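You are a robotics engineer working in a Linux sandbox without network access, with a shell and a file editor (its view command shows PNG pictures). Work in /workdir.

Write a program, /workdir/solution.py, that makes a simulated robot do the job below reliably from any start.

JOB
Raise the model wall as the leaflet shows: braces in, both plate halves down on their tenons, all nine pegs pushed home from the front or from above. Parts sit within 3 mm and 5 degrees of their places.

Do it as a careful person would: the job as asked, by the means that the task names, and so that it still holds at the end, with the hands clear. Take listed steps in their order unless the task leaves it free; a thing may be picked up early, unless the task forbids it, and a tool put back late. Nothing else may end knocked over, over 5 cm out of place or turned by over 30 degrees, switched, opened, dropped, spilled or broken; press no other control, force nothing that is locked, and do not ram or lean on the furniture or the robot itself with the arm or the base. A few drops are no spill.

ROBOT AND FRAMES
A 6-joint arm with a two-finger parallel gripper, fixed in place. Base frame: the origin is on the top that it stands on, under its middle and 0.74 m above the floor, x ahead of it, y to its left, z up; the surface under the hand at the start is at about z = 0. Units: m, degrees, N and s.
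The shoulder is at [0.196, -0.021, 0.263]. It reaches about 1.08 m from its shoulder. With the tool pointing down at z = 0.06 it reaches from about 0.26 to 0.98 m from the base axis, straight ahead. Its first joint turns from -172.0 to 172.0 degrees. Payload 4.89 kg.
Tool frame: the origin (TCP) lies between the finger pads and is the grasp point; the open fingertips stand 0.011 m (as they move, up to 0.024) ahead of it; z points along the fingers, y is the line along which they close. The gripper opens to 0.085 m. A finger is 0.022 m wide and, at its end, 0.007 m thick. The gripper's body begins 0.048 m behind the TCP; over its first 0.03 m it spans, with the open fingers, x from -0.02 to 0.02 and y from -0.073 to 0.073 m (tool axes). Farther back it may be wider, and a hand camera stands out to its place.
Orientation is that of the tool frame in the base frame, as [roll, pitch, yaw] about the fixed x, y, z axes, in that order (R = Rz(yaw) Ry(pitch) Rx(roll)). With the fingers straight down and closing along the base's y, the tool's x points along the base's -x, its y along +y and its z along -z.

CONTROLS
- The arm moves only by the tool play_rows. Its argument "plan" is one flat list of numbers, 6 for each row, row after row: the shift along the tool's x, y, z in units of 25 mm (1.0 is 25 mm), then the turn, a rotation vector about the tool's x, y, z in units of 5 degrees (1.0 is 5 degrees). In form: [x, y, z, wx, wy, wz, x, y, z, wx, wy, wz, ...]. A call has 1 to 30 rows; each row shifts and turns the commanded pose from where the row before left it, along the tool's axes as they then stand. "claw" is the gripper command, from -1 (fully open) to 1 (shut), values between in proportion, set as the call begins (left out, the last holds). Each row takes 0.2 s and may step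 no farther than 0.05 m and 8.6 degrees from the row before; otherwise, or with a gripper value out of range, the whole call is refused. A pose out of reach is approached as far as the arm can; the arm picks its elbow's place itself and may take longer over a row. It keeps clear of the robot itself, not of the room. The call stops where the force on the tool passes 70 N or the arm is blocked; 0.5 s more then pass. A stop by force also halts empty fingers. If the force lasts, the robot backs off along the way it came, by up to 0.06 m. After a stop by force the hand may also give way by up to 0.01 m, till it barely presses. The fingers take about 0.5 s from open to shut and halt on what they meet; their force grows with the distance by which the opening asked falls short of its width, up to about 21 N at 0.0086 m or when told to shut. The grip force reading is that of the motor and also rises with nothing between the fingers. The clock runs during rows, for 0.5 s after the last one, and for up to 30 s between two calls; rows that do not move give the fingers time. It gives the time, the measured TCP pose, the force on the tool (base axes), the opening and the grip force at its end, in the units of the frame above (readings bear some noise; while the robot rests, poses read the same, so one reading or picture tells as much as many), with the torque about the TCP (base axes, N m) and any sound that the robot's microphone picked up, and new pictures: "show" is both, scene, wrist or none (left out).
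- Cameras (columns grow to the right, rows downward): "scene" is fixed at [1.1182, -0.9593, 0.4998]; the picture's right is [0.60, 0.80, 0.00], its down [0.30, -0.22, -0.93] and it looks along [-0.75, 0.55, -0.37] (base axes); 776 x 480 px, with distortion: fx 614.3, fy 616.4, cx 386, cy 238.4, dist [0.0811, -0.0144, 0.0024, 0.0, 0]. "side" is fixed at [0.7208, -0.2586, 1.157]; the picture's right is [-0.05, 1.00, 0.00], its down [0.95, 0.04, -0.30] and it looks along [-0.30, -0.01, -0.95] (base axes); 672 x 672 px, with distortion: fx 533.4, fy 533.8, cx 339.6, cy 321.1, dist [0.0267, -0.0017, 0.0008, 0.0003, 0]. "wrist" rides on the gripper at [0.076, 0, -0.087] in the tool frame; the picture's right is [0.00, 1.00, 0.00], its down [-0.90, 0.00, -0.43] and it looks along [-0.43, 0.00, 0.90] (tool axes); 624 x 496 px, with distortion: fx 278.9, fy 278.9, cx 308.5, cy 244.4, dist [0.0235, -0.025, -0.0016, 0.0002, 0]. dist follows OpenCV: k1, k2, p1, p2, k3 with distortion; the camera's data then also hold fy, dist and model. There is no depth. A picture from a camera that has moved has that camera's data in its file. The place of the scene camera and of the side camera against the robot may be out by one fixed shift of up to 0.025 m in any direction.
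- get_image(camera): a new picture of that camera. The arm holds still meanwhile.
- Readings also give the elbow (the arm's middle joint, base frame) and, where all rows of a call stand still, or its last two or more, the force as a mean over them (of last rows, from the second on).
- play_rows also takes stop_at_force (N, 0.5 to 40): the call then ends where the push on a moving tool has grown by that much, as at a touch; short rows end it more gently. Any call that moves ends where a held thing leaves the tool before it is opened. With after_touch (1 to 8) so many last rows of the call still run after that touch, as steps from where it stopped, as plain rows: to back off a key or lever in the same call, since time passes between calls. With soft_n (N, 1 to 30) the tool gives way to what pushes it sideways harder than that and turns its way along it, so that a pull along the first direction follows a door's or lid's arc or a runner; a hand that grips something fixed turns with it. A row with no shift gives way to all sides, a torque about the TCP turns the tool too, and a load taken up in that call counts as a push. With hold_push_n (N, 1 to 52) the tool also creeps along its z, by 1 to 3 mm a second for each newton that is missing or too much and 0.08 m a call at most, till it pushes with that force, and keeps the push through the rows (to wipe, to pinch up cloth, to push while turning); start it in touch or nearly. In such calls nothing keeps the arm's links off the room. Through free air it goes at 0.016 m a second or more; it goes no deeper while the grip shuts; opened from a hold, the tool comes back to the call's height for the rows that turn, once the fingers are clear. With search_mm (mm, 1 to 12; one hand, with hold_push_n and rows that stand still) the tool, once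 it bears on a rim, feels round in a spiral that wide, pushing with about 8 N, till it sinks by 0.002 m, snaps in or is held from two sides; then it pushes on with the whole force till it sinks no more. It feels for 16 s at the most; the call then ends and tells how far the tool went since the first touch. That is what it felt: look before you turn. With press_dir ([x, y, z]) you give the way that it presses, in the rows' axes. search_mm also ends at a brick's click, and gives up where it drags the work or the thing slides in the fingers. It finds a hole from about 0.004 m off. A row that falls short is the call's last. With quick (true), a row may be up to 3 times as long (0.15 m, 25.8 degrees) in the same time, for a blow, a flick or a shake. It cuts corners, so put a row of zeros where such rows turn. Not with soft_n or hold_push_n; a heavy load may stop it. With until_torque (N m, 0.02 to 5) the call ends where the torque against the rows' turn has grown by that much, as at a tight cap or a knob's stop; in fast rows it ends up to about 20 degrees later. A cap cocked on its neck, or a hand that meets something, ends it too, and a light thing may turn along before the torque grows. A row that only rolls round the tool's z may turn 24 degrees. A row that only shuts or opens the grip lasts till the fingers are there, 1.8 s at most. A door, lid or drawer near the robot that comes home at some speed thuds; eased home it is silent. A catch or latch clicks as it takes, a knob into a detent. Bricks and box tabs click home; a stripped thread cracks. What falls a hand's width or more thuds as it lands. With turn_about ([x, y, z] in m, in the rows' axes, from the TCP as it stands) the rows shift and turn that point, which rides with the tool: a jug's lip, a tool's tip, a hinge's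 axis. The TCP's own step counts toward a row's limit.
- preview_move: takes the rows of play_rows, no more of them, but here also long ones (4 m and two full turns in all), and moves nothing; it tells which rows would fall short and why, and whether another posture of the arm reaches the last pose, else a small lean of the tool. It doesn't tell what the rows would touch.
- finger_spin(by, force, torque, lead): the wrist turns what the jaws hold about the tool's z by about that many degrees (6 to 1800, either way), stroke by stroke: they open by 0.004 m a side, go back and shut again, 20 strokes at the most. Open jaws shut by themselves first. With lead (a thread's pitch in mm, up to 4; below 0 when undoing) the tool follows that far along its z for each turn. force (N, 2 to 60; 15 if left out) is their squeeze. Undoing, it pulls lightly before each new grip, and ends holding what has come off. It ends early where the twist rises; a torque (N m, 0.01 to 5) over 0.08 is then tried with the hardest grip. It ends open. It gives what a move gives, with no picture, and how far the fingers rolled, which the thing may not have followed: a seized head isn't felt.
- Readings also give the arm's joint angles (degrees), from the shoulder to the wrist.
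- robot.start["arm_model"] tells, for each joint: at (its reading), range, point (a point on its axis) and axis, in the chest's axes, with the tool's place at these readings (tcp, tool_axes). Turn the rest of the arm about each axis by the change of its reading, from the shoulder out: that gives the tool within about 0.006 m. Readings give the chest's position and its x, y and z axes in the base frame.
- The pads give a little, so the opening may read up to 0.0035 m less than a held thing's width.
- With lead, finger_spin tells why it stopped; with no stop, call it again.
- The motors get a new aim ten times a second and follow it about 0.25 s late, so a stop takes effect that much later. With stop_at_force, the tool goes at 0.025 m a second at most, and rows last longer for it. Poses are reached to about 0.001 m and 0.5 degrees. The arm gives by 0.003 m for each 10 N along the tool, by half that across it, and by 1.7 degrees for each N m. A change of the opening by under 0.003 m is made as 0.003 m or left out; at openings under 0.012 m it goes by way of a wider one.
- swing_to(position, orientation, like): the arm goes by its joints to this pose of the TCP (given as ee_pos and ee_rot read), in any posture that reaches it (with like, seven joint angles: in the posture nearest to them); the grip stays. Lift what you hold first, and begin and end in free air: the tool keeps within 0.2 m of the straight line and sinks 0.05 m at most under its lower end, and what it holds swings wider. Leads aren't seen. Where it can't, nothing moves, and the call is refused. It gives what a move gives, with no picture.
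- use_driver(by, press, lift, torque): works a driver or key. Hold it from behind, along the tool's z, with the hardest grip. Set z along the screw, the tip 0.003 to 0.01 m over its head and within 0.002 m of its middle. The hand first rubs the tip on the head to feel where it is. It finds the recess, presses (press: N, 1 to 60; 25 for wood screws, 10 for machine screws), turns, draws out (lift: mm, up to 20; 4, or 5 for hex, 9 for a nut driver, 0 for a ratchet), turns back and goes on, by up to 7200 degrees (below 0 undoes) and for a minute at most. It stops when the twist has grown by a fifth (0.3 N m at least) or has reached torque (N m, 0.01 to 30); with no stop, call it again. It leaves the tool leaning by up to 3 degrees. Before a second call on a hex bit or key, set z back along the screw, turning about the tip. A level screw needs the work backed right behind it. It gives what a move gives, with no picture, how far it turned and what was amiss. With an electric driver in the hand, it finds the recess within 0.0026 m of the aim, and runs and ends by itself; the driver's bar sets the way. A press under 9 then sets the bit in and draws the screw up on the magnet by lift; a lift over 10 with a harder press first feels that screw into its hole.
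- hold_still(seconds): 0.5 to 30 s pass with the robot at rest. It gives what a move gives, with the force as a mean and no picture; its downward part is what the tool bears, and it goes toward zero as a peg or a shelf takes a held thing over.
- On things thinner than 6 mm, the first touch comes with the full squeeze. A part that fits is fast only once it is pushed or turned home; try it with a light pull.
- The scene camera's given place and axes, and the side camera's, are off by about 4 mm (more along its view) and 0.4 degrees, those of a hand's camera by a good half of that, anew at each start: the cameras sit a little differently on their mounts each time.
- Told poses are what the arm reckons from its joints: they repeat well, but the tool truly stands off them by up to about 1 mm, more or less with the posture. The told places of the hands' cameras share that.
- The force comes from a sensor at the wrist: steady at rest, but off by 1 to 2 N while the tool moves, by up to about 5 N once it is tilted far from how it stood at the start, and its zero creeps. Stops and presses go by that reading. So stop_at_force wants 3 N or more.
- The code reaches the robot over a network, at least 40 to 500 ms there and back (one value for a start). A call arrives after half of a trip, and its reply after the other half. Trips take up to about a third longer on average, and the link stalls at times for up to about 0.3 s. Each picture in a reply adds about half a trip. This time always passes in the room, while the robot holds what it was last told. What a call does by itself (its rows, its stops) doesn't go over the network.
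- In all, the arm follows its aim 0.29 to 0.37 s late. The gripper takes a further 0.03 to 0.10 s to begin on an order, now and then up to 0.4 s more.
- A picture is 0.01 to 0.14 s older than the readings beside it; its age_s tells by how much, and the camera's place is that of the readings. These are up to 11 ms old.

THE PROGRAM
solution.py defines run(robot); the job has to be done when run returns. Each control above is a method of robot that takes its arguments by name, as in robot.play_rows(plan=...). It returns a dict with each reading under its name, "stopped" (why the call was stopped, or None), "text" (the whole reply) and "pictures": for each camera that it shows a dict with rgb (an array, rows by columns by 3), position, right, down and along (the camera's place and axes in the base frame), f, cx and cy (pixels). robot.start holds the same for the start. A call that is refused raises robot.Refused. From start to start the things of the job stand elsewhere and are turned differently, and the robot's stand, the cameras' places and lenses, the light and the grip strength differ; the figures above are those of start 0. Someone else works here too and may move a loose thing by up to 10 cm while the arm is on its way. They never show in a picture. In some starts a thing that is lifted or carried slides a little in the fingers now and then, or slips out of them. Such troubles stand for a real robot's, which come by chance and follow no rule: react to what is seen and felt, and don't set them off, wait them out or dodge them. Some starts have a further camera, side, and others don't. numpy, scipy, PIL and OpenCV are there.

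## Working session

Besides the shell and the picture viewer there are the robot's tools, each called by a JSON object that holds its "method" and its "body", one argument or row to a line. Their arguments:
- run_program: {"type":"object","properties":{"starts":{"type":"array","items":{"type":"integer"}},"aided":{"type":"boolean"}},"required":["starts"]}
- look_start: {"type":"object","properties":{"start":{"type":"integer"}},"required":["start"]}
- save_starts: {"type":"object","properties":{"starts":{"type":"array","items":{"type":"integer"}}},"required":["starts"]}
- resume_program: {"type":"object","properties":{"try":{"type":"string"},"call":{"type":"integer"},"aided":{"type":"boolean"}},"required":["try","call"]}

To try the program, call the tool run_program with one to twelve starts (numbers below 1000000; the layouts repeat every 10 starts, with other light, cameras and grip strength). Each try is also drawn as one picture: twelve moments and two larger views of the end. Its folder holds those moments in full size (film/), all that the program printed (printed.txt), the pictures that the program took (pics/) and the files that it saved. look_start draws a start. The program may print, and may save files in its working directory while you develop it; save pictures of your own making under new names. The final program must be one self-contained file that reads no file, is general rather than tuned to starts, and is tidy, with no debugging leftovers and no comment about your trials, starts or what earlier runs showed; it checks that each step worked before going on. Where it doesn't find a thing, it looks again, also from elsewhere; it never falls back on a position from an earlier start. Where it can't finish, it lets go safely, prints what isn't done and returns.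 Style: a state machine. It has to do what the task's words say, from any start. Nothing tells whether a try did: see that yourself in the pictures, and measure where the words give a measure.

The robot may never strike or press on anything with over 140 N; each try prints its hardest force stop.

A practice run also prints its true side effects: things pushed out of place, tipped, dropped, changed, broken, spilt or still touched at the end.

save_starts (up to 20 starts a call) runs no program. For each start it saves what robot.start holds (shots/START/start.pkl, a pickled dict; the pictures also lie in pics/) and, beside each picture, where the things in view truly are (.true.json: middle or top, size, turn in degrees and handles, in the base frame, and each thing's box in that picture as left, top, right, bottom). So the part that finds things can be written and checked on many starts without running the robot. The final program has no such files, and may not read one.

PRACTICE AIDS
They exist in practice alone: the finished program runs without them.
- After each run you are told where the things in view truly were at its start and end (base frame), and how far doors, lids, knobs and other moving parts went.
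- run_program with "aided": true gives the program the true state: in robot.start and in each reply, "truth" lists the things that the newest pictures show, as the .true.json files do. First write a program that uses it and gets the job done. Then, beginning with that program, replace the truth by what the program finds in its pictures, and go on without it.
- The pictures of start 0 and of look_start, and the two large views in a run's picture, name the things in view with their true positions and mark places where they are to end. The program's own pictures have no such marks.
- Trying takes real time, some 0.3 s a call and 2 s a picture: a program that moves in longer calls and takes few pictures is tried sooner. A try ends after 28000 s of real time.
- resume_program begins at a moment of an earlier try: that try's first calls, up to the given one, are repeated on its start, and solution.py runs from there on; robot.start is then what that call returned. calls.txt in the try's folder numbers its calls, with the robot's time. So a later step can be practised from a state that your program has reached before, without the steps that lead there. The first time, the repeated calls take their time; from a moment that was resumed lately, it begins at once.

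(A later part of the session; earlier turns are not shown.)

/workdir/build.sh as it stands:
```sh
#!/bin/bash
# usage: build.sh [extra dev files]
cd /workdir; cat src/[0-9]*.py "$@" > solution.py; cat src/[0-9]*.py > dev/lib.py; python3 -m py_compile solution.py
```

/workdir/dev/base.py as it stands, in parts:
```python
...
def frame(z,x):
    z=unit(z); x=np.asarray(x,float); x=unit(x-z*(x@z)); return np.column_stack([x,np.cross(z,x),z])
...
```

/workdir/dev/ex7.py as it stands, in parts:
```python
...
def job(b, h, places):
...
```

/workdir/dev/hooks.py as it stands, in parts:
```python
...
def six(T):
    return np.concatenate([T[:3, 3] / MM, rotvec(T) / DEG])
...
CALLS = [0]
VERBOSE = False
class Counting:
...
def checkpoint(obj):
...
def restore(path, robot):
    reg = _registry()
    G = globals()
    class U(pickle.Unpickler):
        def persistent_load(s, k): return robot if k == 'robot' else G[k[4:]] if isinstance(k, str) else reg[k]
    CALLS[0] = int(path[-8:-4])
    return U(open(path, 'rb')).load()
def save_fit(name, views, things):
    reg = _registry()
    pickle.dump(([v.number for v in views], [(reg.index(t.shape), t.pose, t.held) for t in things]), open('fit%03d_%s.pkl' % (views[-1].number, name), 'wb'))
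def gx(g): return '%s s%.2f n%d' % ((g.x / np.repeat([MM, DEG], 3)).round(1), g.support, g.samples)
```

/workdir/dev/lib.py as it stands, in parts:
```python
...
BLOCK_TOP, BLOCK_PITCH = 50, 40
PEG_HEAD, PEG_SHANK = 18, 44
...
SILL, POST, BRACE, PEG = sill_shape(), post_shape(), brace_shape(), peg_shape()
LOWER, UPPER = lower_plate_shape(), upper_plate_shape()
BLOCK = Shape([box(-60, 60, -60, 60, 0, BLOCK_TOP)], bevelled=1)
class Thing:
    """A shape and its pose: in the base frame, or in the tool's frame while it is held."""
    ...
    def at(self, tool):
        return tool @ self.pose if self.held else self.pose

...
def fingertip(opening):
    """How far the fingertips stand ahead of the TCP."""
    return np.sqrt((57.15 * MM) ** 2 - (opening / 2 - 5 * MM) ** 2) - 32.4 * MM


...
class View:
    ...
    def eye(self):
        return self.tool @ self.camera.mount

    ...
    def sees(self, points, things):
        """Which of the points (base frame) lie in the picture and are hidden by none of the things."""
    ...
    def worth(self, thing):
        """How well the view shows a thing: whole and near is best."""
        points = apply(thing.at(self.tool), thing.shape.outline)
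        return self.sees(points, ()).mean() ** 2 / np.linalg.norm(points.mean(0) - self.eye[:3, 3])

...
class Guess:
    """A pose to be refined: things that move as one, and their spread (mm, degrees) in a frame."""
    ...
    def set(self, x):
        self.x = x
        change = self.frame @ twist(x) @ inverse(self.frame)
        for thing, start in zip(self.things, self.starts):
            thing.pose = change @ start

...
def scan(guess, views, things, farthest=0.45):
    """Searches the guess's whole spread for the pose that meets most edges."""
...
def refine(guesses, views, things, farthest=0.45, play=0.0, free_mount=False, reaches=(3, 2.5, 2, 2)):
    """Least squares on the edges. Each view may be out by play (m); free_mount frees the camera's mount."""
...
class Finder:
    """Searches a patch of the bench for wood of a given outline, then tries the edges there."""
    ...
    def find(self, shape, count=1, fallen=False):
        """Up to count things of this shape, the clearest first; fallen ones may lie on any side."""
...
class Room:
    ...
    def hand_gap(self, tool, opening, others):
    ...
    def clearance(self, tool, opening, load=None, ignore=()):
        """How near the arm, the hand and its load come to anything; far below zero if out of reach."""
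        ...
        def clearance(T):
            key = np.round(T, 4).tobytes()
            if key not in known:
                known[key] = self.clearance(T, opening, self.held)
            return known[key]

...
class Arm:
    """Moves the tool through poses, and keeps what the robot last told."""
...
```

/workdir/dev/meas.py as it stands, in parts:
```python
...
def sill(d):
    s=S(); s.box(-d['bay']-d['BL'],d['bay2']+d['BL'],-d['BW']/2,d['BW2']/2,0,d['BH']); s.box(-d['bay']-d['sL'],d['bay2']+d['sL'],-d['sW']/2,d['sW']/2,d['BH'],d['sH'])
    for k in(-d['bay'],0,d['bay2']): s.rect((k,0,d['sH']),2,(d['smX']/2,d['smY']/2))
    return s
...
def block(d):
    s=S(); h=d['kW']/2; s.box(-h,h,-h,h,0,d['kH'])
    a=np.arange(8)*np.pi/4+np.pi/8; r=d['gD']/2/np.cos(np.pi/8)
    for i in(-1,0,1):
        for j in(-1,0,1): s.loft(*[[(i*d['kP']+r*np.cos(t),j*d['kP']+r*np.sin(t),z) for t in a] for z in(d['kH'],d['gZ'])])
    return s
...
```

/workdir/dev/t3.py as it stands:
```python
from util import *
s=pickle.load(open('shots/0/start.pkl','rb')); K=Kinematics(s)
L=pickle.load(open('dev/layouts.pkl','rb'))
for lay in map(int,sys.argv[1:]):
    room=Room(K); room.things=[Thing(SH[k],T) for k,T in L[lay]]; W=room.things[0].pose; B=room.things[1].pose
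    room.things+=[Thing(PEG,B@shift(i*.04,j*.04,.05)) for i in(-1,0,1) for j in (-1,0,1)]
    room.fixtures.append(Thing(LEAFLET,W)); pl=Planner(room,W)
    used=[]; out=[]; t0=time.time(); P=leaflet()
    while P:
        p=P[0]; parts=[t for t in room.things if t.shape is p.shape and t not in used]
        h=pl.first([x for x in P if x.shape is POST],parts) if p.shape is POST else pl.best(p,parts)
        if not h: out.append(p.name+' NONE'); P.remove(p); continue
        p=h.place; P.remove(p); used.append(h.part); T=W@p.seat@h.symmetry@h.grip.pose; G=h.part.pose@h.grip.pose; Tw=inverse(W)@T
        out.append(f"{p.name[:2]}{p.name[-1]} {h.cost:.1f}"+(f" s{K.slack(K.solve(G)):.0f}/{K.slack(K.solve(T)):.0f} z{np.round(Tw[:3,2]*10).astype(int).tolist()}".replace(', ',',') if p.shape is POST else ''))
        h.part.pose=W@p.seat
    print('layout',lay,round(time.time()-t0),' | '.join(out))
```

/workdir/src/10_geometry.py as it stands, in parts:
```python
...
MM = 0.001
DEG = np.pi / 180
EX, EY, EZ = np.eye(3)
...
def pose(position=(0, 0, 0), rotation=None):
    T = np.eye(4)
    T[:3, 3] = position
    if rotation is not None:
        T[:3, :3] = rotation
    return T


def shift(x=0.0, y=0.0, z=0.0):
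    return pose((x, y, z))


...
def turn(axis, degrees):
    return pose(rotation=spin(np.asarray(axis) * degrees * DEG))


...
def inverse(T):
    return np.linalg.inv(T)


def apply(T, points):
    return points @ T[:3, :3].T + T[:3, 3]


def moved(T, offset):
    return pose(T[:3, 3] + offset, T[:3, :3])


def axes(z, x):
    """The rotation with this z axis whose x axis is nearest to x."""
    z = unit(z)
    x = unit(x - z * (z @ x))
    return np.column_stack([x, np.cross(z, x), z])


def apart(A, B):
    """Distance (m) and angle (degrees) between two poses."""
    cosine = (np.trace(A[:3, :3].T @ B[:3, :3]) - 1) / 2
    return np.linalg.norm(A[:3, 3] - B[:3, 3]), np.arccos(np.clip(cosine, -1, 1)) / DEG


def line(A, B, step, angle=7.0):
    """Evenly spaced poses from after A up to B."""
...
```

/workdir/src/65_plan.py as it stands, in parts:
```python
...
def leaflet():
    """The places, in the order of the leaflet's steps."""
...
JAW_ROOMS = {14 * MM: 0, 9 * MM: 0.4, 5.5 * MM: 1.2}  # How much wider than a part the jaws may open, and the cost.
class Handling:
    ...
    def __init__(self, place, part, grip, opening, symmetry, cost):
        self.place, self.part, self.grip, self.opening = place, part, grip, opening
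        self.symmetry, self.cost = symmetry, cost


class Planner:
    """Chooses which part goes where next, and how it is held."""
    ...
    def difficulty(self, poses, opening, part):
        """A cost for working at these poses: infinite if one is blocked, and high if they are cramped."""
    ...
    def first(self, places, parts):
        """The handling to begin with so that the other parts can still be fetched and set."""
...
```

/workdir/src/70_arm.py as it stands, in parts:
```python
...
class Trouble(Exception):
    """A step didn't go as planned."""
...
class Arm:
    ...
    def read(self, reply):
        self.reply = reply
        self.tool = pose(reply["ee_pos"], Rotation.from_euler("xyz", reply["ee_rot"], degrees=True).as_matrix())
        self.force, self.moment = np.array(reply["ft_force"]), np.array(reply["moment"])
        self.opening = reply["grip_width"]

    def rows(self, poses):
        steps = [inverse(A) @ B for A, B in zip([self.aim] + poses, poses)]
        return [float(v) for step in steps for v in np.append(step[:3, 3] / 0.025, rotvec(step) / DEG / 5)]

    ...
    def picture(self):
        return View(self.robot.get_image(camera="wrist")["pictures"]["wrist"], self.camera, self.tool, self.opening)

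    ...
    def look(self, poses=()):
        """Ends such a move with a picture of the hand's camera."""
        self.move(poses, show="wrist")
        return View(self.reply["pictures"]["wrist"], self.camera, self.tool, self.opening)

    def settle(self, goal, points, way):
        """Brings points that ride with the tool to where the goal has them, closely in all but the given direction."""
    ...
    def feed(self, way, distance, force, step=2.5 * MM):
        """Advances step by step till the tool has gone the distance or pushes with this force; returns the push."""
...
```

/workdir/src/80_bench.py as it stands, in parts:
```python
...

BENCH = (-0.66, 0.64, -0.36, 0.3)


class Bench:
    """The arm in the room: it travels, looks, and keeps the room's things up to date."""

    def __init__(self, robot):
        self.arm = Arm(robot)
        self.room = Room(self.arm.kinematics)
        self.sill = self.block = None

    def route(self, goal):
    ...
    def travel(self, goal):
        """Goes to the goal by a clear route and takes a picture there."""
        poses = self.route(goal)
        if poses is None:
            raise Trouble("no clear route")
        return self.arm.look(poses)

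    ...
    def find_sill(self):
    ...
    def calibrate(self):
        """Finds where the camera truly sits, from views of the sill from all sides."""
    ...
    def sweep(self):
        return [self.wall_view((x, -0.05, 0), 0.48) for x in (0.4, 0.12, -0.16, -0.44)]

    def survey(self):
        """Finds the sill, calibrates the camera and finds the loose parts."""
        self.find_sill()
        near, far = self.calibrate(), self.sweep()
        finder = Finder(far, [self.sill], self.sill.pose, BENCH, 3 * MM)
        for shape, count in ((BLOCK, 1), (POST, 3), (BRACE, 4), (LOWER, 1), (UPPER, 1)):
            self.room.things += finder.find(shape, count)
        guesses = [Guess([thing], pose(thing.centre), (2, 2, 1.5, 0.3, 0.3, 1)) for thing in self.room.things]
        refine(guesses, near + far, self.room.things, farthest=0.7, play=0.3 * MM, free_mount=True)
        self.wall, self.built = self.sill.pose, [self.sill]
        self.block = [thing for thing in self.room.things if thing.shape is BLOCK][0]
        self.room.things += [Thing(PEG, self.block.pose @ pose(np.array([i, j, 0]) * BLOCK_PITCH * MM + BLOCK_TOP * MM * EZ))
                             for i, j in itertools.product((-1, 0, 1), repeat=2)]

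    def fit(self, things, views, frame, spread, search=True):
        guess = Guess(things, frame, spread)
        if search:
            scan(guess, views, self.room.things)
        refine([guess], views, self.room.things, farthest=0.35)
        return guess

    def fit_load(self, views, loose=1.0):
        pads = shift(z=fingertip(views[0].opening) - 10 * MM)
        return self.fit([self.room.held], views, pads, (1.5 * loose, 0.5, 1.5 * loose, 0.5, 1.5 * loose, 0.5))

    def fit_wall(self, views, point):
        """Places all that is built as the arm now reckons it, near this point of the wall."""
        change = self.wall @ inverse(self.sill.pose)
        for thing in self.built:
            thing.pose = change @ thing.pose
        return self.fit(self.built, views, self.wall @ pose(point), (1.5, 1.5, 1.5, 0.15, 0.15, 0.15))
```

```bash
cd /workdir && export OMP_NUM_THREADS=1 OPENBLAS_NUM_THREADS=1 && python3 - <<'E'
s=open('src/80_bench.py').read()
s=s.replace('''BENCH = (-0.66, 0.64, -0.36, 0.3)
''','''BENCH = (-0.66, 0.64, -0.36, 0.3)
KIT = {BLOCK: 1, POST: 3, BRACE: 4, LOWER: 1, UPPER: 1, PEG: 9}
# How far a part can sit off the wall's own pose, about the points that lead it in (mm, degrees).
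PLAY = {POST: (0.4, 0.4, 0.4, 0.8, 0.8, 0.8), BRACE: (0.7, 0.7, 0.7, 1.5, 1.5, 1.5), PEG: (0.4, 0.4, 0.4, 1, 1, 1),
        LOWER: (1, 1, 1, 0.6, 0.4, 0.4), UPPER: (1, 1, 1, 0.6, 0.4, 0.4)}
''')
s=s.replace('''        self.sill = self.block = None
''','''        self.sill = self.wall = None
        self.built = {}  # Each thing in the wall, and its pose in the wall's frame.
        self.stocked = []  # The pegs that stand in their block.
''')
a=s.index('    def survey(self):')
s=s[:a]+'''    def survey(self):
        """Finds the sill, calibrates the camera and finds the loose parts."""
        self.find_sill()
        near, far = self.calibrate(), self.sweep()
        self.built = {self.sill: pose()}
        self.find_missing(far, self.sill.pose, BENCH, fallen=False)
        guesses = [Guess([thing], pose(thing.centre), (2, 2, 1.5, 0.3, 0.3, 1)) for thing in self.room.things]
        refine(guesses, near + far, self.room.things, farthest=0.7, play=0.3 * MM, free_mount=True)
        self.wall = self.sill.pose
        self.stock_pegs(far)

    def loose(self, shape=None):
        return [t for t in self.room.things if t not in self.built and not t.held and shape in (None, t.shape)]

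    def missing(self, shape):
        return KIT[shape] - sum(thing.shape is shape for thing in self.room.things)

    def forget(self, thing):
        for gone in [thing] + (self.stocked if thing.shape is BLOCK else []):
            self.room.things.remove(gone)
            self.built.pop(gone, None)
        self.stocked = [peg for peg in self.stocked if peg in self.room.things]
        if self.room.held is thing:
            self.room.held = None

    def find_missing(self, views, frame, extent, fallen=True):
        """Searches a patch of the bench for whatever isn't accounted for."""
        finder = Finder(views, self.room.things, frame, extent, 3 * MM)
        for shape in KIT:
            if self.missing(shape) and shape is not PEG:
                self.room.things += finder.find(shape, self.missing(shape), fallen)
        if fallen:
            self.stock_pegs(views)
        if fallen and self.missing(PEG):
            self.room.things += Finder(views, self.room.things, frame, extent, 1.5 * MM).find(PEG, self.missing(PEG), fallen)

    def stock_pegs(self, views):
        """Fills the holes of a newly found block with the pegs that are left, where they show best."""
        if self.loose(BLOCK) and not self.stocked and self.missing(PEG):
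            holes = itertools.product((-BLOCK_PITCH, 0, BLOCK_PITCH), (-BLOCK_PITCH, 0, BLOCK_PITCH), [BLOCK_TOP])
            pegs = [Thing(PEG, self.loose(BLOCK)[0].pose @ pose(np.array(hole) * MM)) for hole in holes]
            shown = {peg: self.fit([Thing(PEG, peg.pose)], views, peg.pose, (0.5,) * 6, farthest=0.7).support for peg in pegs}
            self.stocked = sorted(pegs, key=shown.get)[-self.missing(PEG):]
            self.room.things += self.stocked

    def review(self, views):
        """Brings the loose things that these views show up to date, and forgets those that are gone."""
        for thing in self.loose():
            if thing in self.room.things and thing not in self.stocked:
                others = [other for other in self.room.things if other is not thing]
                showing = [view for view in views if view.sees(apply(thing.pose, thing.shape.outline), others).mean() > 0.6]
                if showing and not self.still_there(thing, sorted(showing, key=lambda view: -view.worth(thing))[:1], 0.7):
                    self.forget(thing)

    def fit(self, things, views, frame, spread, search=True, farthest=0.35):
        guess = Guess(things, frame, spread)
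        if search:
            scan(guess, views, self.room.things, farthest + 0.1)
        refine([guess], views, self.room.things, farthest)
        return guess

    def still_there(self, thing, views, farthest=0.35):
        """Measures a loose thing anew; false if the views don't show it near its known pose."""
        together = self.loose(BLOCK) + self.stocked if thing.shape is BLOCK or thing in self.stocked else [thing]
        guess = self.fit(together, views, pose(thing.centre), (2.5, 2.5, 1.5, 0.2, 0.2, min(4, 0.15 / thing.shape.radius)), farthest=farthest)
        if guess.support < 0.6:
            guess.set(np.zeros(6))
        return guess.support >= 0.6

    def fit_load(self, view):
        """Measures how the held part sits between the pads, where it may have slid or swung."""
        pads, best = shift(z=fingertip(view.opening) - 10 * MM), None
        for play in (1.5, 4, 9):
            guess = self.fit([self.room.held], [view], pads, (play, 0.5, play, 0.5, play, 0.5))
            best = max(best or (0, None), (guess.support, self.room.held.pose), key=lambda fit: fit[0])
            if best[0] > 0.8:
                break
            guess.set(np.zeros(6))
        if best[0] < 0.55:
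            raise Trouble("the part doesn't sit in the fingers as it should")
        self.room.held.pose = best[1]

    def fit_wall(self, views, place):
        """Places all that is built as the arm now reckons it near this place, and the parts that take it one by one."""
        for thing, seat in self.built.items():
            thing.pose = self.wall @ seat
        standing = [thing for thing in self.built if thing is not place.part]
        guess = self.fit(standing, views, self.wall @ pose(place.tips.mean(0)), (1.5, 2, 1.5, 0.15, 0.15, 0.15))
        if guess.support < 0.45:
            raise Trouble("the wall doesn't look as it should")
        for host in place.hosts:
            if self.fit_seated(host, views).support < 0.4:
                raise Trouble(f"{host.name} doesn't show where it belongs")

    def fit_seated(self, place, views, travel=0.0):
        """Measures a part in its place; it may lack about this travel (mm)."""
        spread = np.array(PLAY[place.shape], float) + travel * np.append(np.abs(place.way), [0, 0, 0])
        return self.fit([place.part], views, self.sill.pose @ pose(place.tips.mean(0)), spread)

    def seat(self, place):
        """The pose of a place's seat as its hosts now stand."""
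        changes = [host.part.pose @ inverse(self.built[host.part]) for host in place.hosts] or [self.sill.pose]
        if len(changes) == 1:
            return changes[0] @ place.seat
        tops = place.tips + 18 * MM * EZ
        offsets = np.array([apply(inverse(self.sill.pose) @ change, top) - top for change, top in zip(changes, tops)])
        slope, offset = np.polyfit(tops[:, 0], offsets[:, 1], 1)
        return self.sill.pose @ shift(offsets[:, 0].mean(), offset) @ turn(EZ, slope / DEG) @ place.seat
'''
open('src/80_bench.py','w').write(s)
E
cat > src/90_builder.py <<'E'

# ---------------------------------------------------------------- the job, as a state machine

HOVER = 0.06
FEED_FORCE = {POST: 9, BRACE: 6, LOWER: 18, UPPER: 18, PEG: 14}
PRESS_FORCE = {LOWER: 30, UPPER: 30, PEG: 48}
SEATED = 1.8 * MM  # A part that lacks no more than this is home.
NUDGES = [(0, 0), (0, 0), (0, 1), (1, 0), (-1, 0), (0, -1), (1, 1), (-1, 1), (1, -1), (-1, -1), (0, 2), (2, 0), (-2, 0), (0, -2)]


class Builder:
    """Each state is a method that does one step, checks it, and returns the next state."""

    def __init__(self, robot):
        self.bench = Bench(robot)
        self.arm, self.room = self.bench.arm, self.bench.room
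        self.places = leaflet()
        self.place = self.job = self.spot = None
        self.views, self.nudges = [], 0
        self.setbacks = self.inspections = 0

    def run(self):
        state = self.survey
        while state:
            state = self.step(state)

    def step(self, state):
        try:
            return state()
        except (Trouble, self.arm.robot.Refused) as trouble:
            print(f"Setback in {state.__name__}: {trouble}")
            self.setbacks += 1
            if isinstance(trouble, Slipped) and self.room.held:
                self.spot = apply(self.arm.tool, self.room.held.centre)
                self.bench.forget(self.room.held)
            if state == self.finish:
                return None
            return self.recover if self.setbacks < 30 else self.finish

    @property
    def way(self):
        return self.bench.sill.pose[:3, :3] @ self.place.way

    def lacking(self, T):
        """How far a part at this pose is from being home, at its worst joint."""
        tips = apply(inverse(self.place.seat), self.place.tips)
        return ((apply(self.bench.seat(self.place), tips) - apply(T, tips)) @ self.way).max()

    def stations(self, nudge=np.zeros(3)):
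        seat = moved(self.bench.seat(self.place), self.bench.sill.pose[:3, :3] @ nudge)
        return self.place.stations(seat @ inverse(self.room.held.pose), self.bench.sill.pose)

    # ---- the usual round

    def survey(self):
        self.bench.survey()
        return self.choose

    def choose(self):
        todo = [place for place in self.places if not place.home]
        if not todo:
            return self.inspect
        self.place = place = todo[0]
        if place.failures > 5:
            return self.finish
        if place.part:
            return self.press
        parts, planner = self.bench.loose(place.shape), Planner(self.room, self.bench.wall)
        if place.shape is POST:
            self.job = planner.first([p for p in todo if p.shape is POST], parts)
        else:
            self.job = planner.best(place, [p for p in parts if p not in self.bench.stocked]) or planner.best(place, parts)
        if not self.job:
            place.failures += 1
            raise Trouble(f"no part for {place.name} can be taken")
        self.place = self.job.place
        return self.approach

    def approach(self):
        """Goes over the part and looks whether it still lies there."""
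        part, grip = self.job.part, self.job.grip
        self.spot = part.centre
        self.arm.grip(self.job.opening)
        view = self.bench.travel(part.pose @ grip.taking @ shift(z=-HOVER))
        if not self.bench.still_there(part, [view]):
            self.bench.forget(self.bench.loose(BLOCK)[0] if part in self.bench.stocked else part)
            raise Trouble("the part has been moved")
        return self.grasp

    def grasp(self):
        arm, part, grip = self.arm, self.job.part, self.job.grip
        part.misses.append(grip)
        goal = part.pose @ grip.taking
        if arm.play(line(arm.aim, goal, 5 * MM), rest=1, stop_at_force=6):
            raise Trouble("the fingers met something")
        short = (inverse(arm.tool) @ goal)[:3, 3]
        arm.grip(0)
        if abs(arm.opening - grip.width) > 3.5 * MM:
            raise Trouble("the fingers didn't close on the part")
        self.job.origin = part.pose @ inverse(self.job.symmetry)
        part.pose, part.held, self.room.held = shift(short[0], 0, short[2]) @ inverse(self.job.symmetry @ grip.pose), True, part
        self.bench.stocked = [peg for peg in self.bench.stocked if peg is not part]
        return self.lift

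    def lift(self):
        arm = self.arm
        if arm.play(line(arm.aim, moved(arm.aim, HOVER * EZ), 5 * MM), rest=1, stop_at_force=25):
            raise Trouble("the part doesn't come free")
        self.bench.fit_load(arm.picture())
        return self.carry

    def carry(self):
        """Brings the part to where its joint is in sight."""
        tool = self.bench.wall @ self.place.seat @ inverse(self.room.held.pose)
        self.views = [self.bench.travel(self.place.stations(tool, self.bench.wall)[0])]
        self.bench.fit_load(self.views[0])
        self.bench.fit_wall(self.views, self.place)
        self.nudges = 0
        return self.present

    def present(self):
        """Goes on to the joint's mouth and measures again."""
        stops = [self.arm.aim] + self.stations()
        if self.room.clearance(stops[-1], self.arm.opening, self.room.held) < 0:
            raise Trouble("the part can't be set as it is held")
        self.views.append(self.arm.look(path(stops, 6 * MM)))
        self.bench.fit_load(self.views[-1])
        self.bench.fit_wall(self.views, self.place)
        return self.insert

    def insert(self):
        arm, place, part = self.arm, self.place, self.room.held
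        across = np.delete(np.eye(3), np.abs(place.way).argmax(), 0)
        nudge = 1.2 * MM * np.array(NUDGES[self.nudges]) @ across + 0.7 * MM * EX * (place.shape is UPPER)
        mouth = self.stations(nudge)[-1]
        arm.settle(mouth, apply(part.pose @ inverse(place.seat), place.tips), self.way)
        arm.feed(self.way, self.lacking(part.at(arm.tool)) - place.short + 2 * MM, FEED_FORCE[place.shape])
        self.bench.fit_load(arm.picture())
        lacking = self.lacking(part.at(arm.tool))
        if lacking < (place.travel - 12 * MM if place.shape is PEG else 3 * MM):
            arm.play([moved(arm.tool, min(lacking, 0) * self.way)], rest=1)
            return self.release
        self.nudges += 1
        self.views[1:] = [arm.look(line(arm.aim, mouth, 4 * MM))]
        if self.nudges == len(NUDGES):
            raise Trouble(f"{place.name} doesn't go in")
        self.bench.fit_load(self.views[-1])
        self.bench.fit_wall(self.views, place)
        return self.insert

    def release(self):
        arm, place, part = self.arm, self.place, self.room.held
        part.pose, part.held, self.room.held = part.at(arm.tool), False, None
        place.part, self.bench.built[part] = part, place.seat
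        if place.shape is PEG:
            spun = axes(place.seat[:3, 2], self.bench.sill.pose[:3, :3].T @ part.pose[:3, 0])
            self.bench.built[part] = pose(place.seat[:3, 3], spun)
        self.views = [self.withdraw(part)]
        return self.check

    def withdraw(self, part):
        """Opens as wide as there is room for, backs off and takes a picture."""
        arm = self.arm
        others = [thing for thing in self.room.things if thing is not part]
        roomy = [room for room in JAW_ROOMS if self.room.hand_gap(arm.tool, arm.opening + room, others) > 1 * MM]
        arm.grip(arm.opening + max(roomy, default=min(JAW_ROOMS)))
        return arm.look(line(arm.aim, arm.aim @ shift(z=-0.05), 0.01))

    def check(self):
        """Sees whether the part just set is there, and home."""
        place, part, bench = self.place, self.place.part, self.bench
        expected = self.lacking(part.pose)
        bench.fit_wall(self.views, place)
        part.pose = moved(bench.seat(place) @ inverse(place.seat) @ bench.built[part], -max(expected, 0) * self.way)
        if bench.fit_seated(place, self.views, 2.5).support < 0.45:
            raise Trouble(f"{place.name} doesn't show where it belongs")
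        place.home = self.lacking(part.pose) < SEATED
        return self.choose

    def press(self):
        """Pushes a part home with the shut fingertips."""
        arm, place, part = self.arm, self.place, self.place.part
        place.failures += 1
        if place.shape is not PEG:
            raise Trouble("no press yet")
        point = apply(part.pose, PEG_HEAD * MM * EZ)
        options = []
        for roll in range(0, 360, 30):
            tool = pose(point, axes(self.way, self.bench.sill.pose[:3, 0])) @ turn(EZ, roll) @ shift(z=-fingertip(0))
            poses = [tool @ shift(z=self.lacking(part.pose)), tool @ shift(z=-0.04)]
            options.append((Planner(self.room, self.bench.wall).difficulty(poses, 0, part) + apart(tool, arm.tool)[1] / 200, tool))
        cost, tool = min(options, key=lambda option: option[0])
        if cost == np.inf:
            raise Trouble(f"{place.name} can't be reached")
        arm.grip(0)
        self.bench.travel(tool @ shift(z=-0.01))
        arm.feed(self.way, 0.01 + self.lacking(part.pose) + 0.012, PRESS_FORCE[place.shape])
        part.pose = moved(part.pose, min(self.lacking(part.pose), (arm.tool[:3, 3] - tool[:3, 3]) @ self.way) * self.way)
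        self.views = [arm.look(line(arm.aim, tool @ shift(z=-0.03), 0.006))]
        return self.check

    def inspect(self):
        return self.finish

    # ---- when something has gone wrong

    def recover(self):
        if self.room.held or self.place.part:
            return self.finish
        arm = self.arm
        if self.room.clearance(arm.tool, arm.opening) < 0.02:
            arm.grip(max(arm.opening + 5 * MM, self.job.opening))
            arm.play(line(arm.aim, arm.aim @ shift(z=-0.05), 5 * MM), stop_at_force=10)
        return self.search

    def search(self):
        bench = self.bench
        spot = self.spot * (1, 1, 0)
        views = [bench.view(spot, 0.4)]
        bench.review(views)
        bench.find_missing(views, pose(spot), (-0.3, 0.3, -0.3, 0.3))
        if any(bench.missing(shape) for shape in KIT):
            views = bench.sweep()
            bench.review(views)
            bench.find_missing(views, bench.wall, BENCH)
        return self.choose

    def finish(self):
        undone = [place.name for place in self.places if not place.home]
        print("Not done: " + ", ".join(undone) if undone else "The wall is raised and pegged.")
        return None


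def run(robot):
    Builder(robot).run()
E
python3 - <<'E'
s=open('/workdir/src/10_geometry.py').read()
s=s.rstrip('\n')+'''


def path(stops, step):
    """Poses along straight lines from after the first stop through the others."""
    return [T for A, B in zip(stops, stops[1:]) for T in line(A, B, step)]

'''
open('/workdir/src/10_geometry.py','w').write(s)
s=open('/workdir/src/65_plan.py').read()
s=s.replace('''        self.symmetry, self.cost = symmetry, cost
''','''        self.symmetry, self.cost = symmetry, cost
        self.origin = None
''')
open('/workdir/src/65_plan.py','w').write(s)
E
cat > dev/trace.py <<'E'

# ---- dev trace of the Builder
RESUME = None
NAMES = {SILL: 'sill', BLOCK: 'block', LOWER: 'lower', UPPER: 'upper', POST: 'post', BRACE: 'brace', PEG: 'peg'}
def r1(x): return np.round(x, 1) + 0.0
BUILDER = []
_fit = Bench.fit
def _tfit(self, things, views, frame, spread, *a, **k):
    g = _fit(self, things, views, frame, spread, *a, **k)
    what = 'wall' if things[0].shape is SILL else NAMES[things[0].shape] + (' held' if things[0].held else '')
    rel = ''
    if len(things) == 1 and things[0] in self.built and what != 'wall':
        rel = str(r1(six(inverse(self.sill.pose @ pose(self.built[things[0]][:3, 3])) @ things[0].pose @ pose(rotation=self.built[things[0]][:3, :3].T))))
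    print('    fit', what, 'v%s' % [v.number for v in views], gx(g), rel)
    save_fit('x', views, self.room.things)
    return g
Bench.fit = _tfit
_feed = Arm.feed
def _tfeed(self, way, distance, force, *a, **k):
    R = BUILDER[0].bench.wall[:3, :3]; p0, f0 = self.tool[:3, 3], self.force; rows = []
    play = self.play
    def logged(*a, **k):
        s = play(*a, **k); rows.append(((self.tool[:3, 3] - p0) @ way / MM, R.T @ (self.force - f0), s)); return s
    self.play = logged
    try: r = _feed(self, way, distance, force, *a, **k)
    finally:
        del self.play
        last = np.zeros(3); out = []
        for n, (d, f, s) in enumerate(rows):
            if np.linalg.norm(f - last) > 1.5 or s or n == len(rows) - 1: out.append('%.1f:%d,%d,%d%s' % (d, *np.round(f), ' ' + s if s else '')); last = f
        print('    feed %.1f |' % (distance / MM), ' '.join(out))
    return r
Arm.feed = _tfeed
_lacking = Builder.lacking
def _tlack(self, T):
    r = _lacking(self, T); self.last_lack = r; return r
Builder.lacking = _tlack
_step = Builder.step
def _tstep(self, state):
    if state.__name__ == 'choose': checkpoint(self)
    t0 = time.time(); self.last_lack = None
    print('%s [%s] call %d t %.0f' % (state.__name__, self.place.name if self.place else '', CALLS[0], self.arm.reply['t']))
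    r = _step(self, state)
    if self.last_lack is not None: print('    lacking %.1f' % (self.last_lack / MM))
    if state.__name__ == 'grasp': print('    width %.1f cost %.1f' % (self.arm.opening / MM, self.job.cost))
    return r
Builder.step = _tstep
def run(robot):
    robot = Counting(robot)
    b = restore(RESUME, robot) if RESUME else Builder(robot)
    BUILDER[:] = [b]
    state = b.choose if RESUME else b.survey
    while state: state = b.step(state)
    checkpoint(b)
E
sed -i 's/VERBOSE = False/VERBOSE = True/' dev/hooks.py
./build.sh dev/hooks.py dev/trace.py && python3 -c "import solution" && sed -i 's/p.name\[:2\]/p.name.replace("the ","")[:2]/' dev/t3.py && timeout 900 python3 dev/t3.py 0 1 4 5
```

```text
layout 0 12 rit 1.7 s24/8 z[7,0,-7] | mit 4.0 s30/2 z[7,0,-7] | let 1.7 s31/23 z[-6,0,-8] | br1 0.9 | br2 0.9 | br3 1.0 | br4 1.4 | lof 0.0 | upf 0.3 | pe1 1.2 | pe2 1.2 | pe3 1.3 | pe4 1.4 | pe5 1.5 | pe6 1.5 | pe7 2.0 | pe8 2.0 | pe9 2.3
layout 1 15 rit 0.5 s32/15 z[7,0,-7] | let 1.0 s32/26 z[-7,0,-7] | mit 2.6 s35/8 z[6,0,-8] | br1 0.8 | br2 0.8 | br3 0.9 | br4 0.9 | lof 0.0 | upf 0.2 | pe1 0.8 | pe2 0.8 | pe3 1.2 | pe4 1.0 | pe5 1.2 | pe6 1.2 | pe7 1.2 | pe8 1.4 | pe9 2.0
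layout 4 14 let 0.7 s27/23 z[-7,0,-7] | mit 1.9 s32/10 z[-9,0,-5] | rit 0.5 s32/18 z[7,0,-7] | br1 0.7 | br2 0.8 | br3 0.9 | br4 1.3 | lof 0.0 | upf 0.2 | pe1 0.6 | pe2 0.6 | pe3 0.8 | pe4 0.7 | pe5 0.8 | pe6 0.8 | pe7 0.8 | pe8 0.9 | pe9 1.2
layout 5 13 rit 0.2 s31/28 z[-7,0,-7] | let 0.7 s36/13 z[-7,0,-7] | mit 1.8 s33/6 z[-8,0,-6] | br1 0.5 | br2 0.7 | br3 0.8 | br4 0.9 | lof 0.0 | upf 0.2 | pe1 0.7 | pe2 0.8 | pe3 0.7 | pe4 0.8 | pe5 0.8 | pe6 0.8 | pe7 1.0 | pe8 1.2 | pe9 1.2
```

{"method": "run_program", "body": {
  "starts": [21,24]
}}

```text
start 21: the program ran to its end; ended at 323 s after 149 calls; force stops 0; side effects: none; picture: runs/023_start21/film.png
truly, at the start (base frame, m): model post middle [0.527, -0.424, 0.02], turned 91.0 degrees; model post middle [0.439, -0.399, 0.02], turned 83.0 degrees; model post middle [0.544, -0.187, 0.02], turned 86.0 degrees; knee brace middle [0.422, -0.207, 0.009], turned 101.0 degrees; knee brace middle [0.433, -0.062, 0.009], turned 116.0 degrees; knee brace middle [0.539, 0.041, 0.009], turned 80.0 degrees; knee brace middle [0.428, 0.138, 0.009], turned 97.0 degrees; lower plate half middle [0.323, -0.602, 0.024], turned 171.0 degrees; upper plate half middle [0.394, -0.71, 0.024], turned 178.0 degrees; headed peg middle [0.31, 0.12, 0.037], turned 65.0 degrees; headed peg middle [0.274, 0.137, 0.037], turned 65.0 degrees; headed peg middle [0.237, 0.154, 0.037], turned 65.0 degrees; headed peg middle [0.327, 0.156, 0.037], turned 65.0 degrees; headed peg middle [0.29, 0.173, 0.037], turned 65.0 degrees; headed peg middle [0.254, 0.19, 0.037], turned 65.0 degrees; headed peg middle [0.344, 0.192, 0.037], turned 65.0 degrees
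truly, at the end (base frame, m): model post middle [0.494, -0.433, 0.02], turned 90.0 degrees; model post middle [0.439, -0.399, 0.02], turned 83.0 degrees; model post middle [0.32, -0.025, 0.114], turned 89.0 degrees; knee brace middle [0.422, -0.207, 0.009], turned 101.0 degrees; knee brace middle [0.433, -0.062, 0.009], turned 116.0 degrees; knee brace middle [0.539, 0.041, 0.009], turned 80.0 degrees; knee brace middle [0.428, 0.138, 0.009], turned 97.0 degrees; lower plate half middle [0.323, -0.602, 0.024], turned 171.0 degrees; upper plate half middle [0.394, -0.71, 0.024], turned 178.0 degrees; headed peg middle [0.31, 0.12, 0.037], turned 65.0 degrees; headed peg middle [0.274, 0.137, 0.037], turned 65.0 degrees; headed peg middle [0.237, 0.154, 0.037], turned 65.0 degrees; headed peg middle [0.327, 0.156, 0.037], turned 65.0 degrees; headed peg middle [0.29, 0.173, 0.037], turned 65.0 degrees; headed peg middle [0.254, 0.19, 0.037], turned 65.0 degrees; headed peg middle [0.344, 0.192, 0.037], turned 65.0 degrees
] call 133 t 289
Setback in approach: no clear route
recover [the left post] call 134 t 293
search [the left post] call 134 t 293
    fit post v[42] [-0.   0.3  0.2 -0.1  0.  -0. ] s0.92 n292 
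    fit brace v[42] [-0.1  0.7 -0.2 -0.1 -0.  -0.1] s0.86 n281 
    fit lower v[42] [-0.3  0.  -0.4  0.   0.1 -0.1] s0.80 n516 
    fit post v[42] [-0.   0.4  0.3  0.  -0.1  0.1] s0.90 n347 
choose [the left post] call 136 t 295
approach [the left post] call 136 t 295
Setback in approach: no clear route
recover [the left post] call 137 t 299
search [the left post] call 137 t 299
    fit post v[43] [-0.  -0.1  0.3 -0.1  0.   0. ] s0.91 n292 
    fit brace v[43] [ 0.  -0.1 -0.1 -0.  -0.   0. ] s0.89 n281 
    fit lower v[43] [ 0.2  0.1  0.2  0.1 -0.   0. ] s0.80 n518 
    fit post v[43] [ 0.  -0.1 -0.   0.  -0.   0. ] s0.91 n347 
choose [the left post] call 139 t 301
approach [the left post] call 139 t 301
Setback in approach: no clear route
recover [the left post] call 140 t 305
search [the left post] call 140 t 305
    fit post v[44] [-0.1 -0.1 -0.3 -0.   0.   0. ] s0.93 n292 
    fit brace v[44] [ 0.  -0.7  0.4  0.  -0.   0.1] s0.77 n276 
    fit lower v[44] [-0.  -0.1 -0.1 -0.1 -0.   0.1] s0.82 n517 
    fit post v[44] [-0.  -0.3 -0.5 -0.  -0.1 -0.1] s0.89 n347 
choose [the left post] call 142 t 307
approach [the left post] call 142 t 307
Setback in approach: no clear route
recover [the left post] call 143 t 311
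search [the left post] call 143 t 311
    fit post v[45] [-0.1  0.1 -0.3 -0.   0.  -0.1] s0.94 n292 
    fit brace v[45] [-0.2  0.3 -0.4 -0.  -0.  -0.1] s0.80 n272 
    fit lower v[45] [-0.9 -0.3 -0.3 -0.   0.1 -0. ] s0.80 n494 
    fit post v[45] [-0.1 -0.2 -0.   0.  -0.1  0. ] s0.91 n347 
choose [the left post] call 145 t 313
approach [the left post] call 145 t 313
Setback in approach: no clear route
recover [the left post] call 146 t 316
search [the left post] call 146 t 316
    fit post v[46] [ 0.  -0.1  0.2 -0.   0.   0. ] s0.92 n292 
    fit brace v[46] [-0.   0.5 -0.6  0.  -0.  -0. ] s0.84 n271 
    fit lower v[46] [ 0.  -0.1 -0.1  0.   0.  -0. ] s0.82 n455 
    fit post v[46] [ 0.1 -0.1  0.2  0.  -0.1  0. ] s0.91 n347 
choose [the left post] call 148 t 319
approach [the left post] call 148 t 319
Setback in approach: no clear route
finish [the left post] call 149 t 322
Not done: the left post, the middle post, brace 1, brace 2, brace 3, brace 4, the lower plate half, the upper plate half, peg 1, peg 2, peg 3, peg 4, peg 5, peg 6, peg 7, peg 8, peg 9

start 24: the program ran to its end; ended at 445 s after 241 calls; force stops 0; side effects: wm plate0 is still touched; picture: runs/023_start24/film.png
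truly, at the start (base frame, m): model post middle [0.678, 0.052, 0.02], turned 139.0 degrees; model post middle [0.598, 0.002, 0.02], turned 138.0 degrees; model post middle [0.527, 0.225, 0.02], turned 155.0 degrees; knee brace middle [0.458, 0.126, 0.009], turned 133.0 degrees; knee brace middle [0.332, 0.291, 0.009], turned 152.0 degrees; knee brace middle [0.362, 0.365, 0.009], turned 129.0 degrees; knee brace middle [0.218, 0.462, 0.009], turned 98.0 degrees; lower plate half middle [0.687, -0.157, 0.024], turned 43.0 degrees; upper plate half middle [0.736, -0.27, 0.024], turned -150.0 degrees; headed peg middle [0.156, 0.322, 0.037], turned 107.0 degrees; headed peg middle [0.118, 0.31, 0.037], turned 107.0 degrees; headed peg middle [0.08, 0.298, 0.037], turned 107.0 degrees; headed peg middle [0.144, 0.36, 0.037], turned 107.0 degrees; headed peg middle [0.106, 0.348, 0.037], turned 107.0 degrees; headed peg middle [0.068, 0.336, 0.037], turned 107.0 degrees; headed peg middle [0.132, 0.399, 0.037], turned 107.0 degrees
truly, at the end (base frame, m): model post middle [0.562, -0.109, 0.114], turned -45.0 degrees; model post middle [0.41, 0.042, 0.114], turned -45.0 degrees; model post middle [0.244, 0.209, 0.114], turned 135.0 degrees; knee brace middle [0.278, 0.176, 0.161], turned -45.0 degrees; knee brace middle [0.376, 0.076, 0.161], turned -45.0 degrees; knee brace middle [0.529, -0.075, 0.161], turned -45.0 degrees; knee brace middle [0.443, 0.008, 0.161], turned -46.0 degrees; lower plate half middle [0.518, 0.012, 0.261], turned 135.0 degrees; upper plate half middle [0.736, -0.27, 0.024], turned -150.0 degrees; headed peg middle [0.156, 0.322, 0.037], turned 107.0 degrees; headed peg middle [0.118, 0.31, 0.037], turned 107.0 degrees; headed peg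 middle [0.08, 0.298, 0.037], turned 107.0 degrees; headed peg middle [0.144, 0.36, 0.037], turned 107.0 degrees; headed peg middle [0.106, 0.348, 0.037], turned 107.0 degrees; headed peg middle [0.068, 0.336, 0.037], turned 107.0 degrees; headed peg middle [0.132, 0.399, 0.037], turned 107.0 degrees
45] [ 1.1  0.4  0.7 -1.6  1.6 -0.2] s0.98 n157 [ 2.   0.8  0.1 -1.5  1.5 -0.4]
    lacking 1.1
choose [brace 3] call 203 t 370
approach [brace 4] call 203 t 370
    fit brace v[46] [ 0.2  0.3  0.3 -0.   0.  -0. ] s0.89 n251 
grasp [brace 4] call 207 t 381
    width 21.1 cost 1.0
lift [brace 4] call 209 t 386
    fit brace held v[47] [-0.4  0.3 -0.2 -0.3 -0.   0.2] s0.92 n188 
carry [brace 4] call 211 t 390
    fit brace held v[48] [-0.   0.1  0.3 -0.5 -0.3  0.1] s0.90 n187 
    fit wall v[48] [ 0.9  0.6  0.4 -0.1 -0.1  0.1] s0.62 n704 
    fit post v[48] [-0.4 -0.3  0.1  0.1 -0.1  0.8] s0.92 n224 [-0.4 -0.3  0.1  0.1 -0.1  0.8]
present [brace 4] call 213 t 396
    fit brace held v[49] [ 0.   0.  -0.2  0.2  0.1 -0.1] s0.96 n187 
    fit wall v[48, 49] [ 0.8  0.2  0.4  0.  -0.3 -0.1] s0.59 n1155 
    fit post v[48, 49] [-1.2 -0.8  0.  -0.1  0.2  0.1] s0.90 n373 [-1.1 -0.8  0.  -0.1  0.2  0.1]
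insert [brace 4] call 214 t 399
    feed 23.4 | 23.0:-2,0,2
    fit brace held v[50] [-0.  -0.   0.7  0.2  0.6  0. ] s0.95 n137 
    lacking -1.4
release [brace 4] call 229 t 415
check [brace 4] call 231 t 419
    fit wall v[51] [ 0.7  0.   0.4  0.  -0.1 -0.1] s0.61 n770 
    fit post v[51] [ 0.4  0.3  0.   0.1 -0.1  1.9] s0.92 n278 [ 0.3  0.3  0.   0.1 -0.1  1.9]
    fit brace v[51] [-0.8 -0.1 -0.  -0.8 -0.9 -0.9] s0.96 n191 [-1.1 -0.3 -0.9 -0.8 -1.   0.9]
    lacking 0.8
choose [brace 4] call 231 t 419
approach [the lower plate half] call 231 t 419
    fit lower v[52] [-0.4 -0.2  0.5  0.2 -0.1 -0.1] s0.98 n326 
grasp [the lower plate half] call 235 t 431
    width 43.9 cost 0.0
lift [the lower plate half] call 237 t 436
    fit lower held v[53] [-0.2  0.3  0.2  0.1  0.3  0.1] s0.80 n180 
    fit lower held v[53] [-0.2  0.3  0.4  0.1  0.4  0.1] s0.75 n180 
    fit lower held v[53] [-0.2  0.3  0.2  0.1  0.3  0.1] s0.80 n181 
carry [the lower plate half] call 239 t 439
    fit lower held v[54] [ 0.   0.  -0.   0.1  0.  -0. ] s0.79 n183 
    fit lower held v[54] [ 0.   0.  -0.   0.1  0.  -0. ] s0.79 n182 
    fit lower held v[54] [ 0.   0.  -0.   0.1  0.  -0. ] s0.80 n182 
    fit wall v[54] [ 0.  -0.1 -0.4 -0.4 -0.   0.2] s0.52 n442 
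    fit post v[54] [-0.  0. -0. -0.  0.  0.] s0.00 n0 [0. 0. 0. 0. 0. 0.]
Setback in carry: the left post doesn't show where it belongs
recover [the lower plate half] call 241 t 445
finish [the lower plate half] call 241 t 445
Not done: the lower plate half, the upper plate half, peg 1, peg 2, peg 3, peg 4, peg 5, peg 6, peg 7, peg 8, peg 9
```

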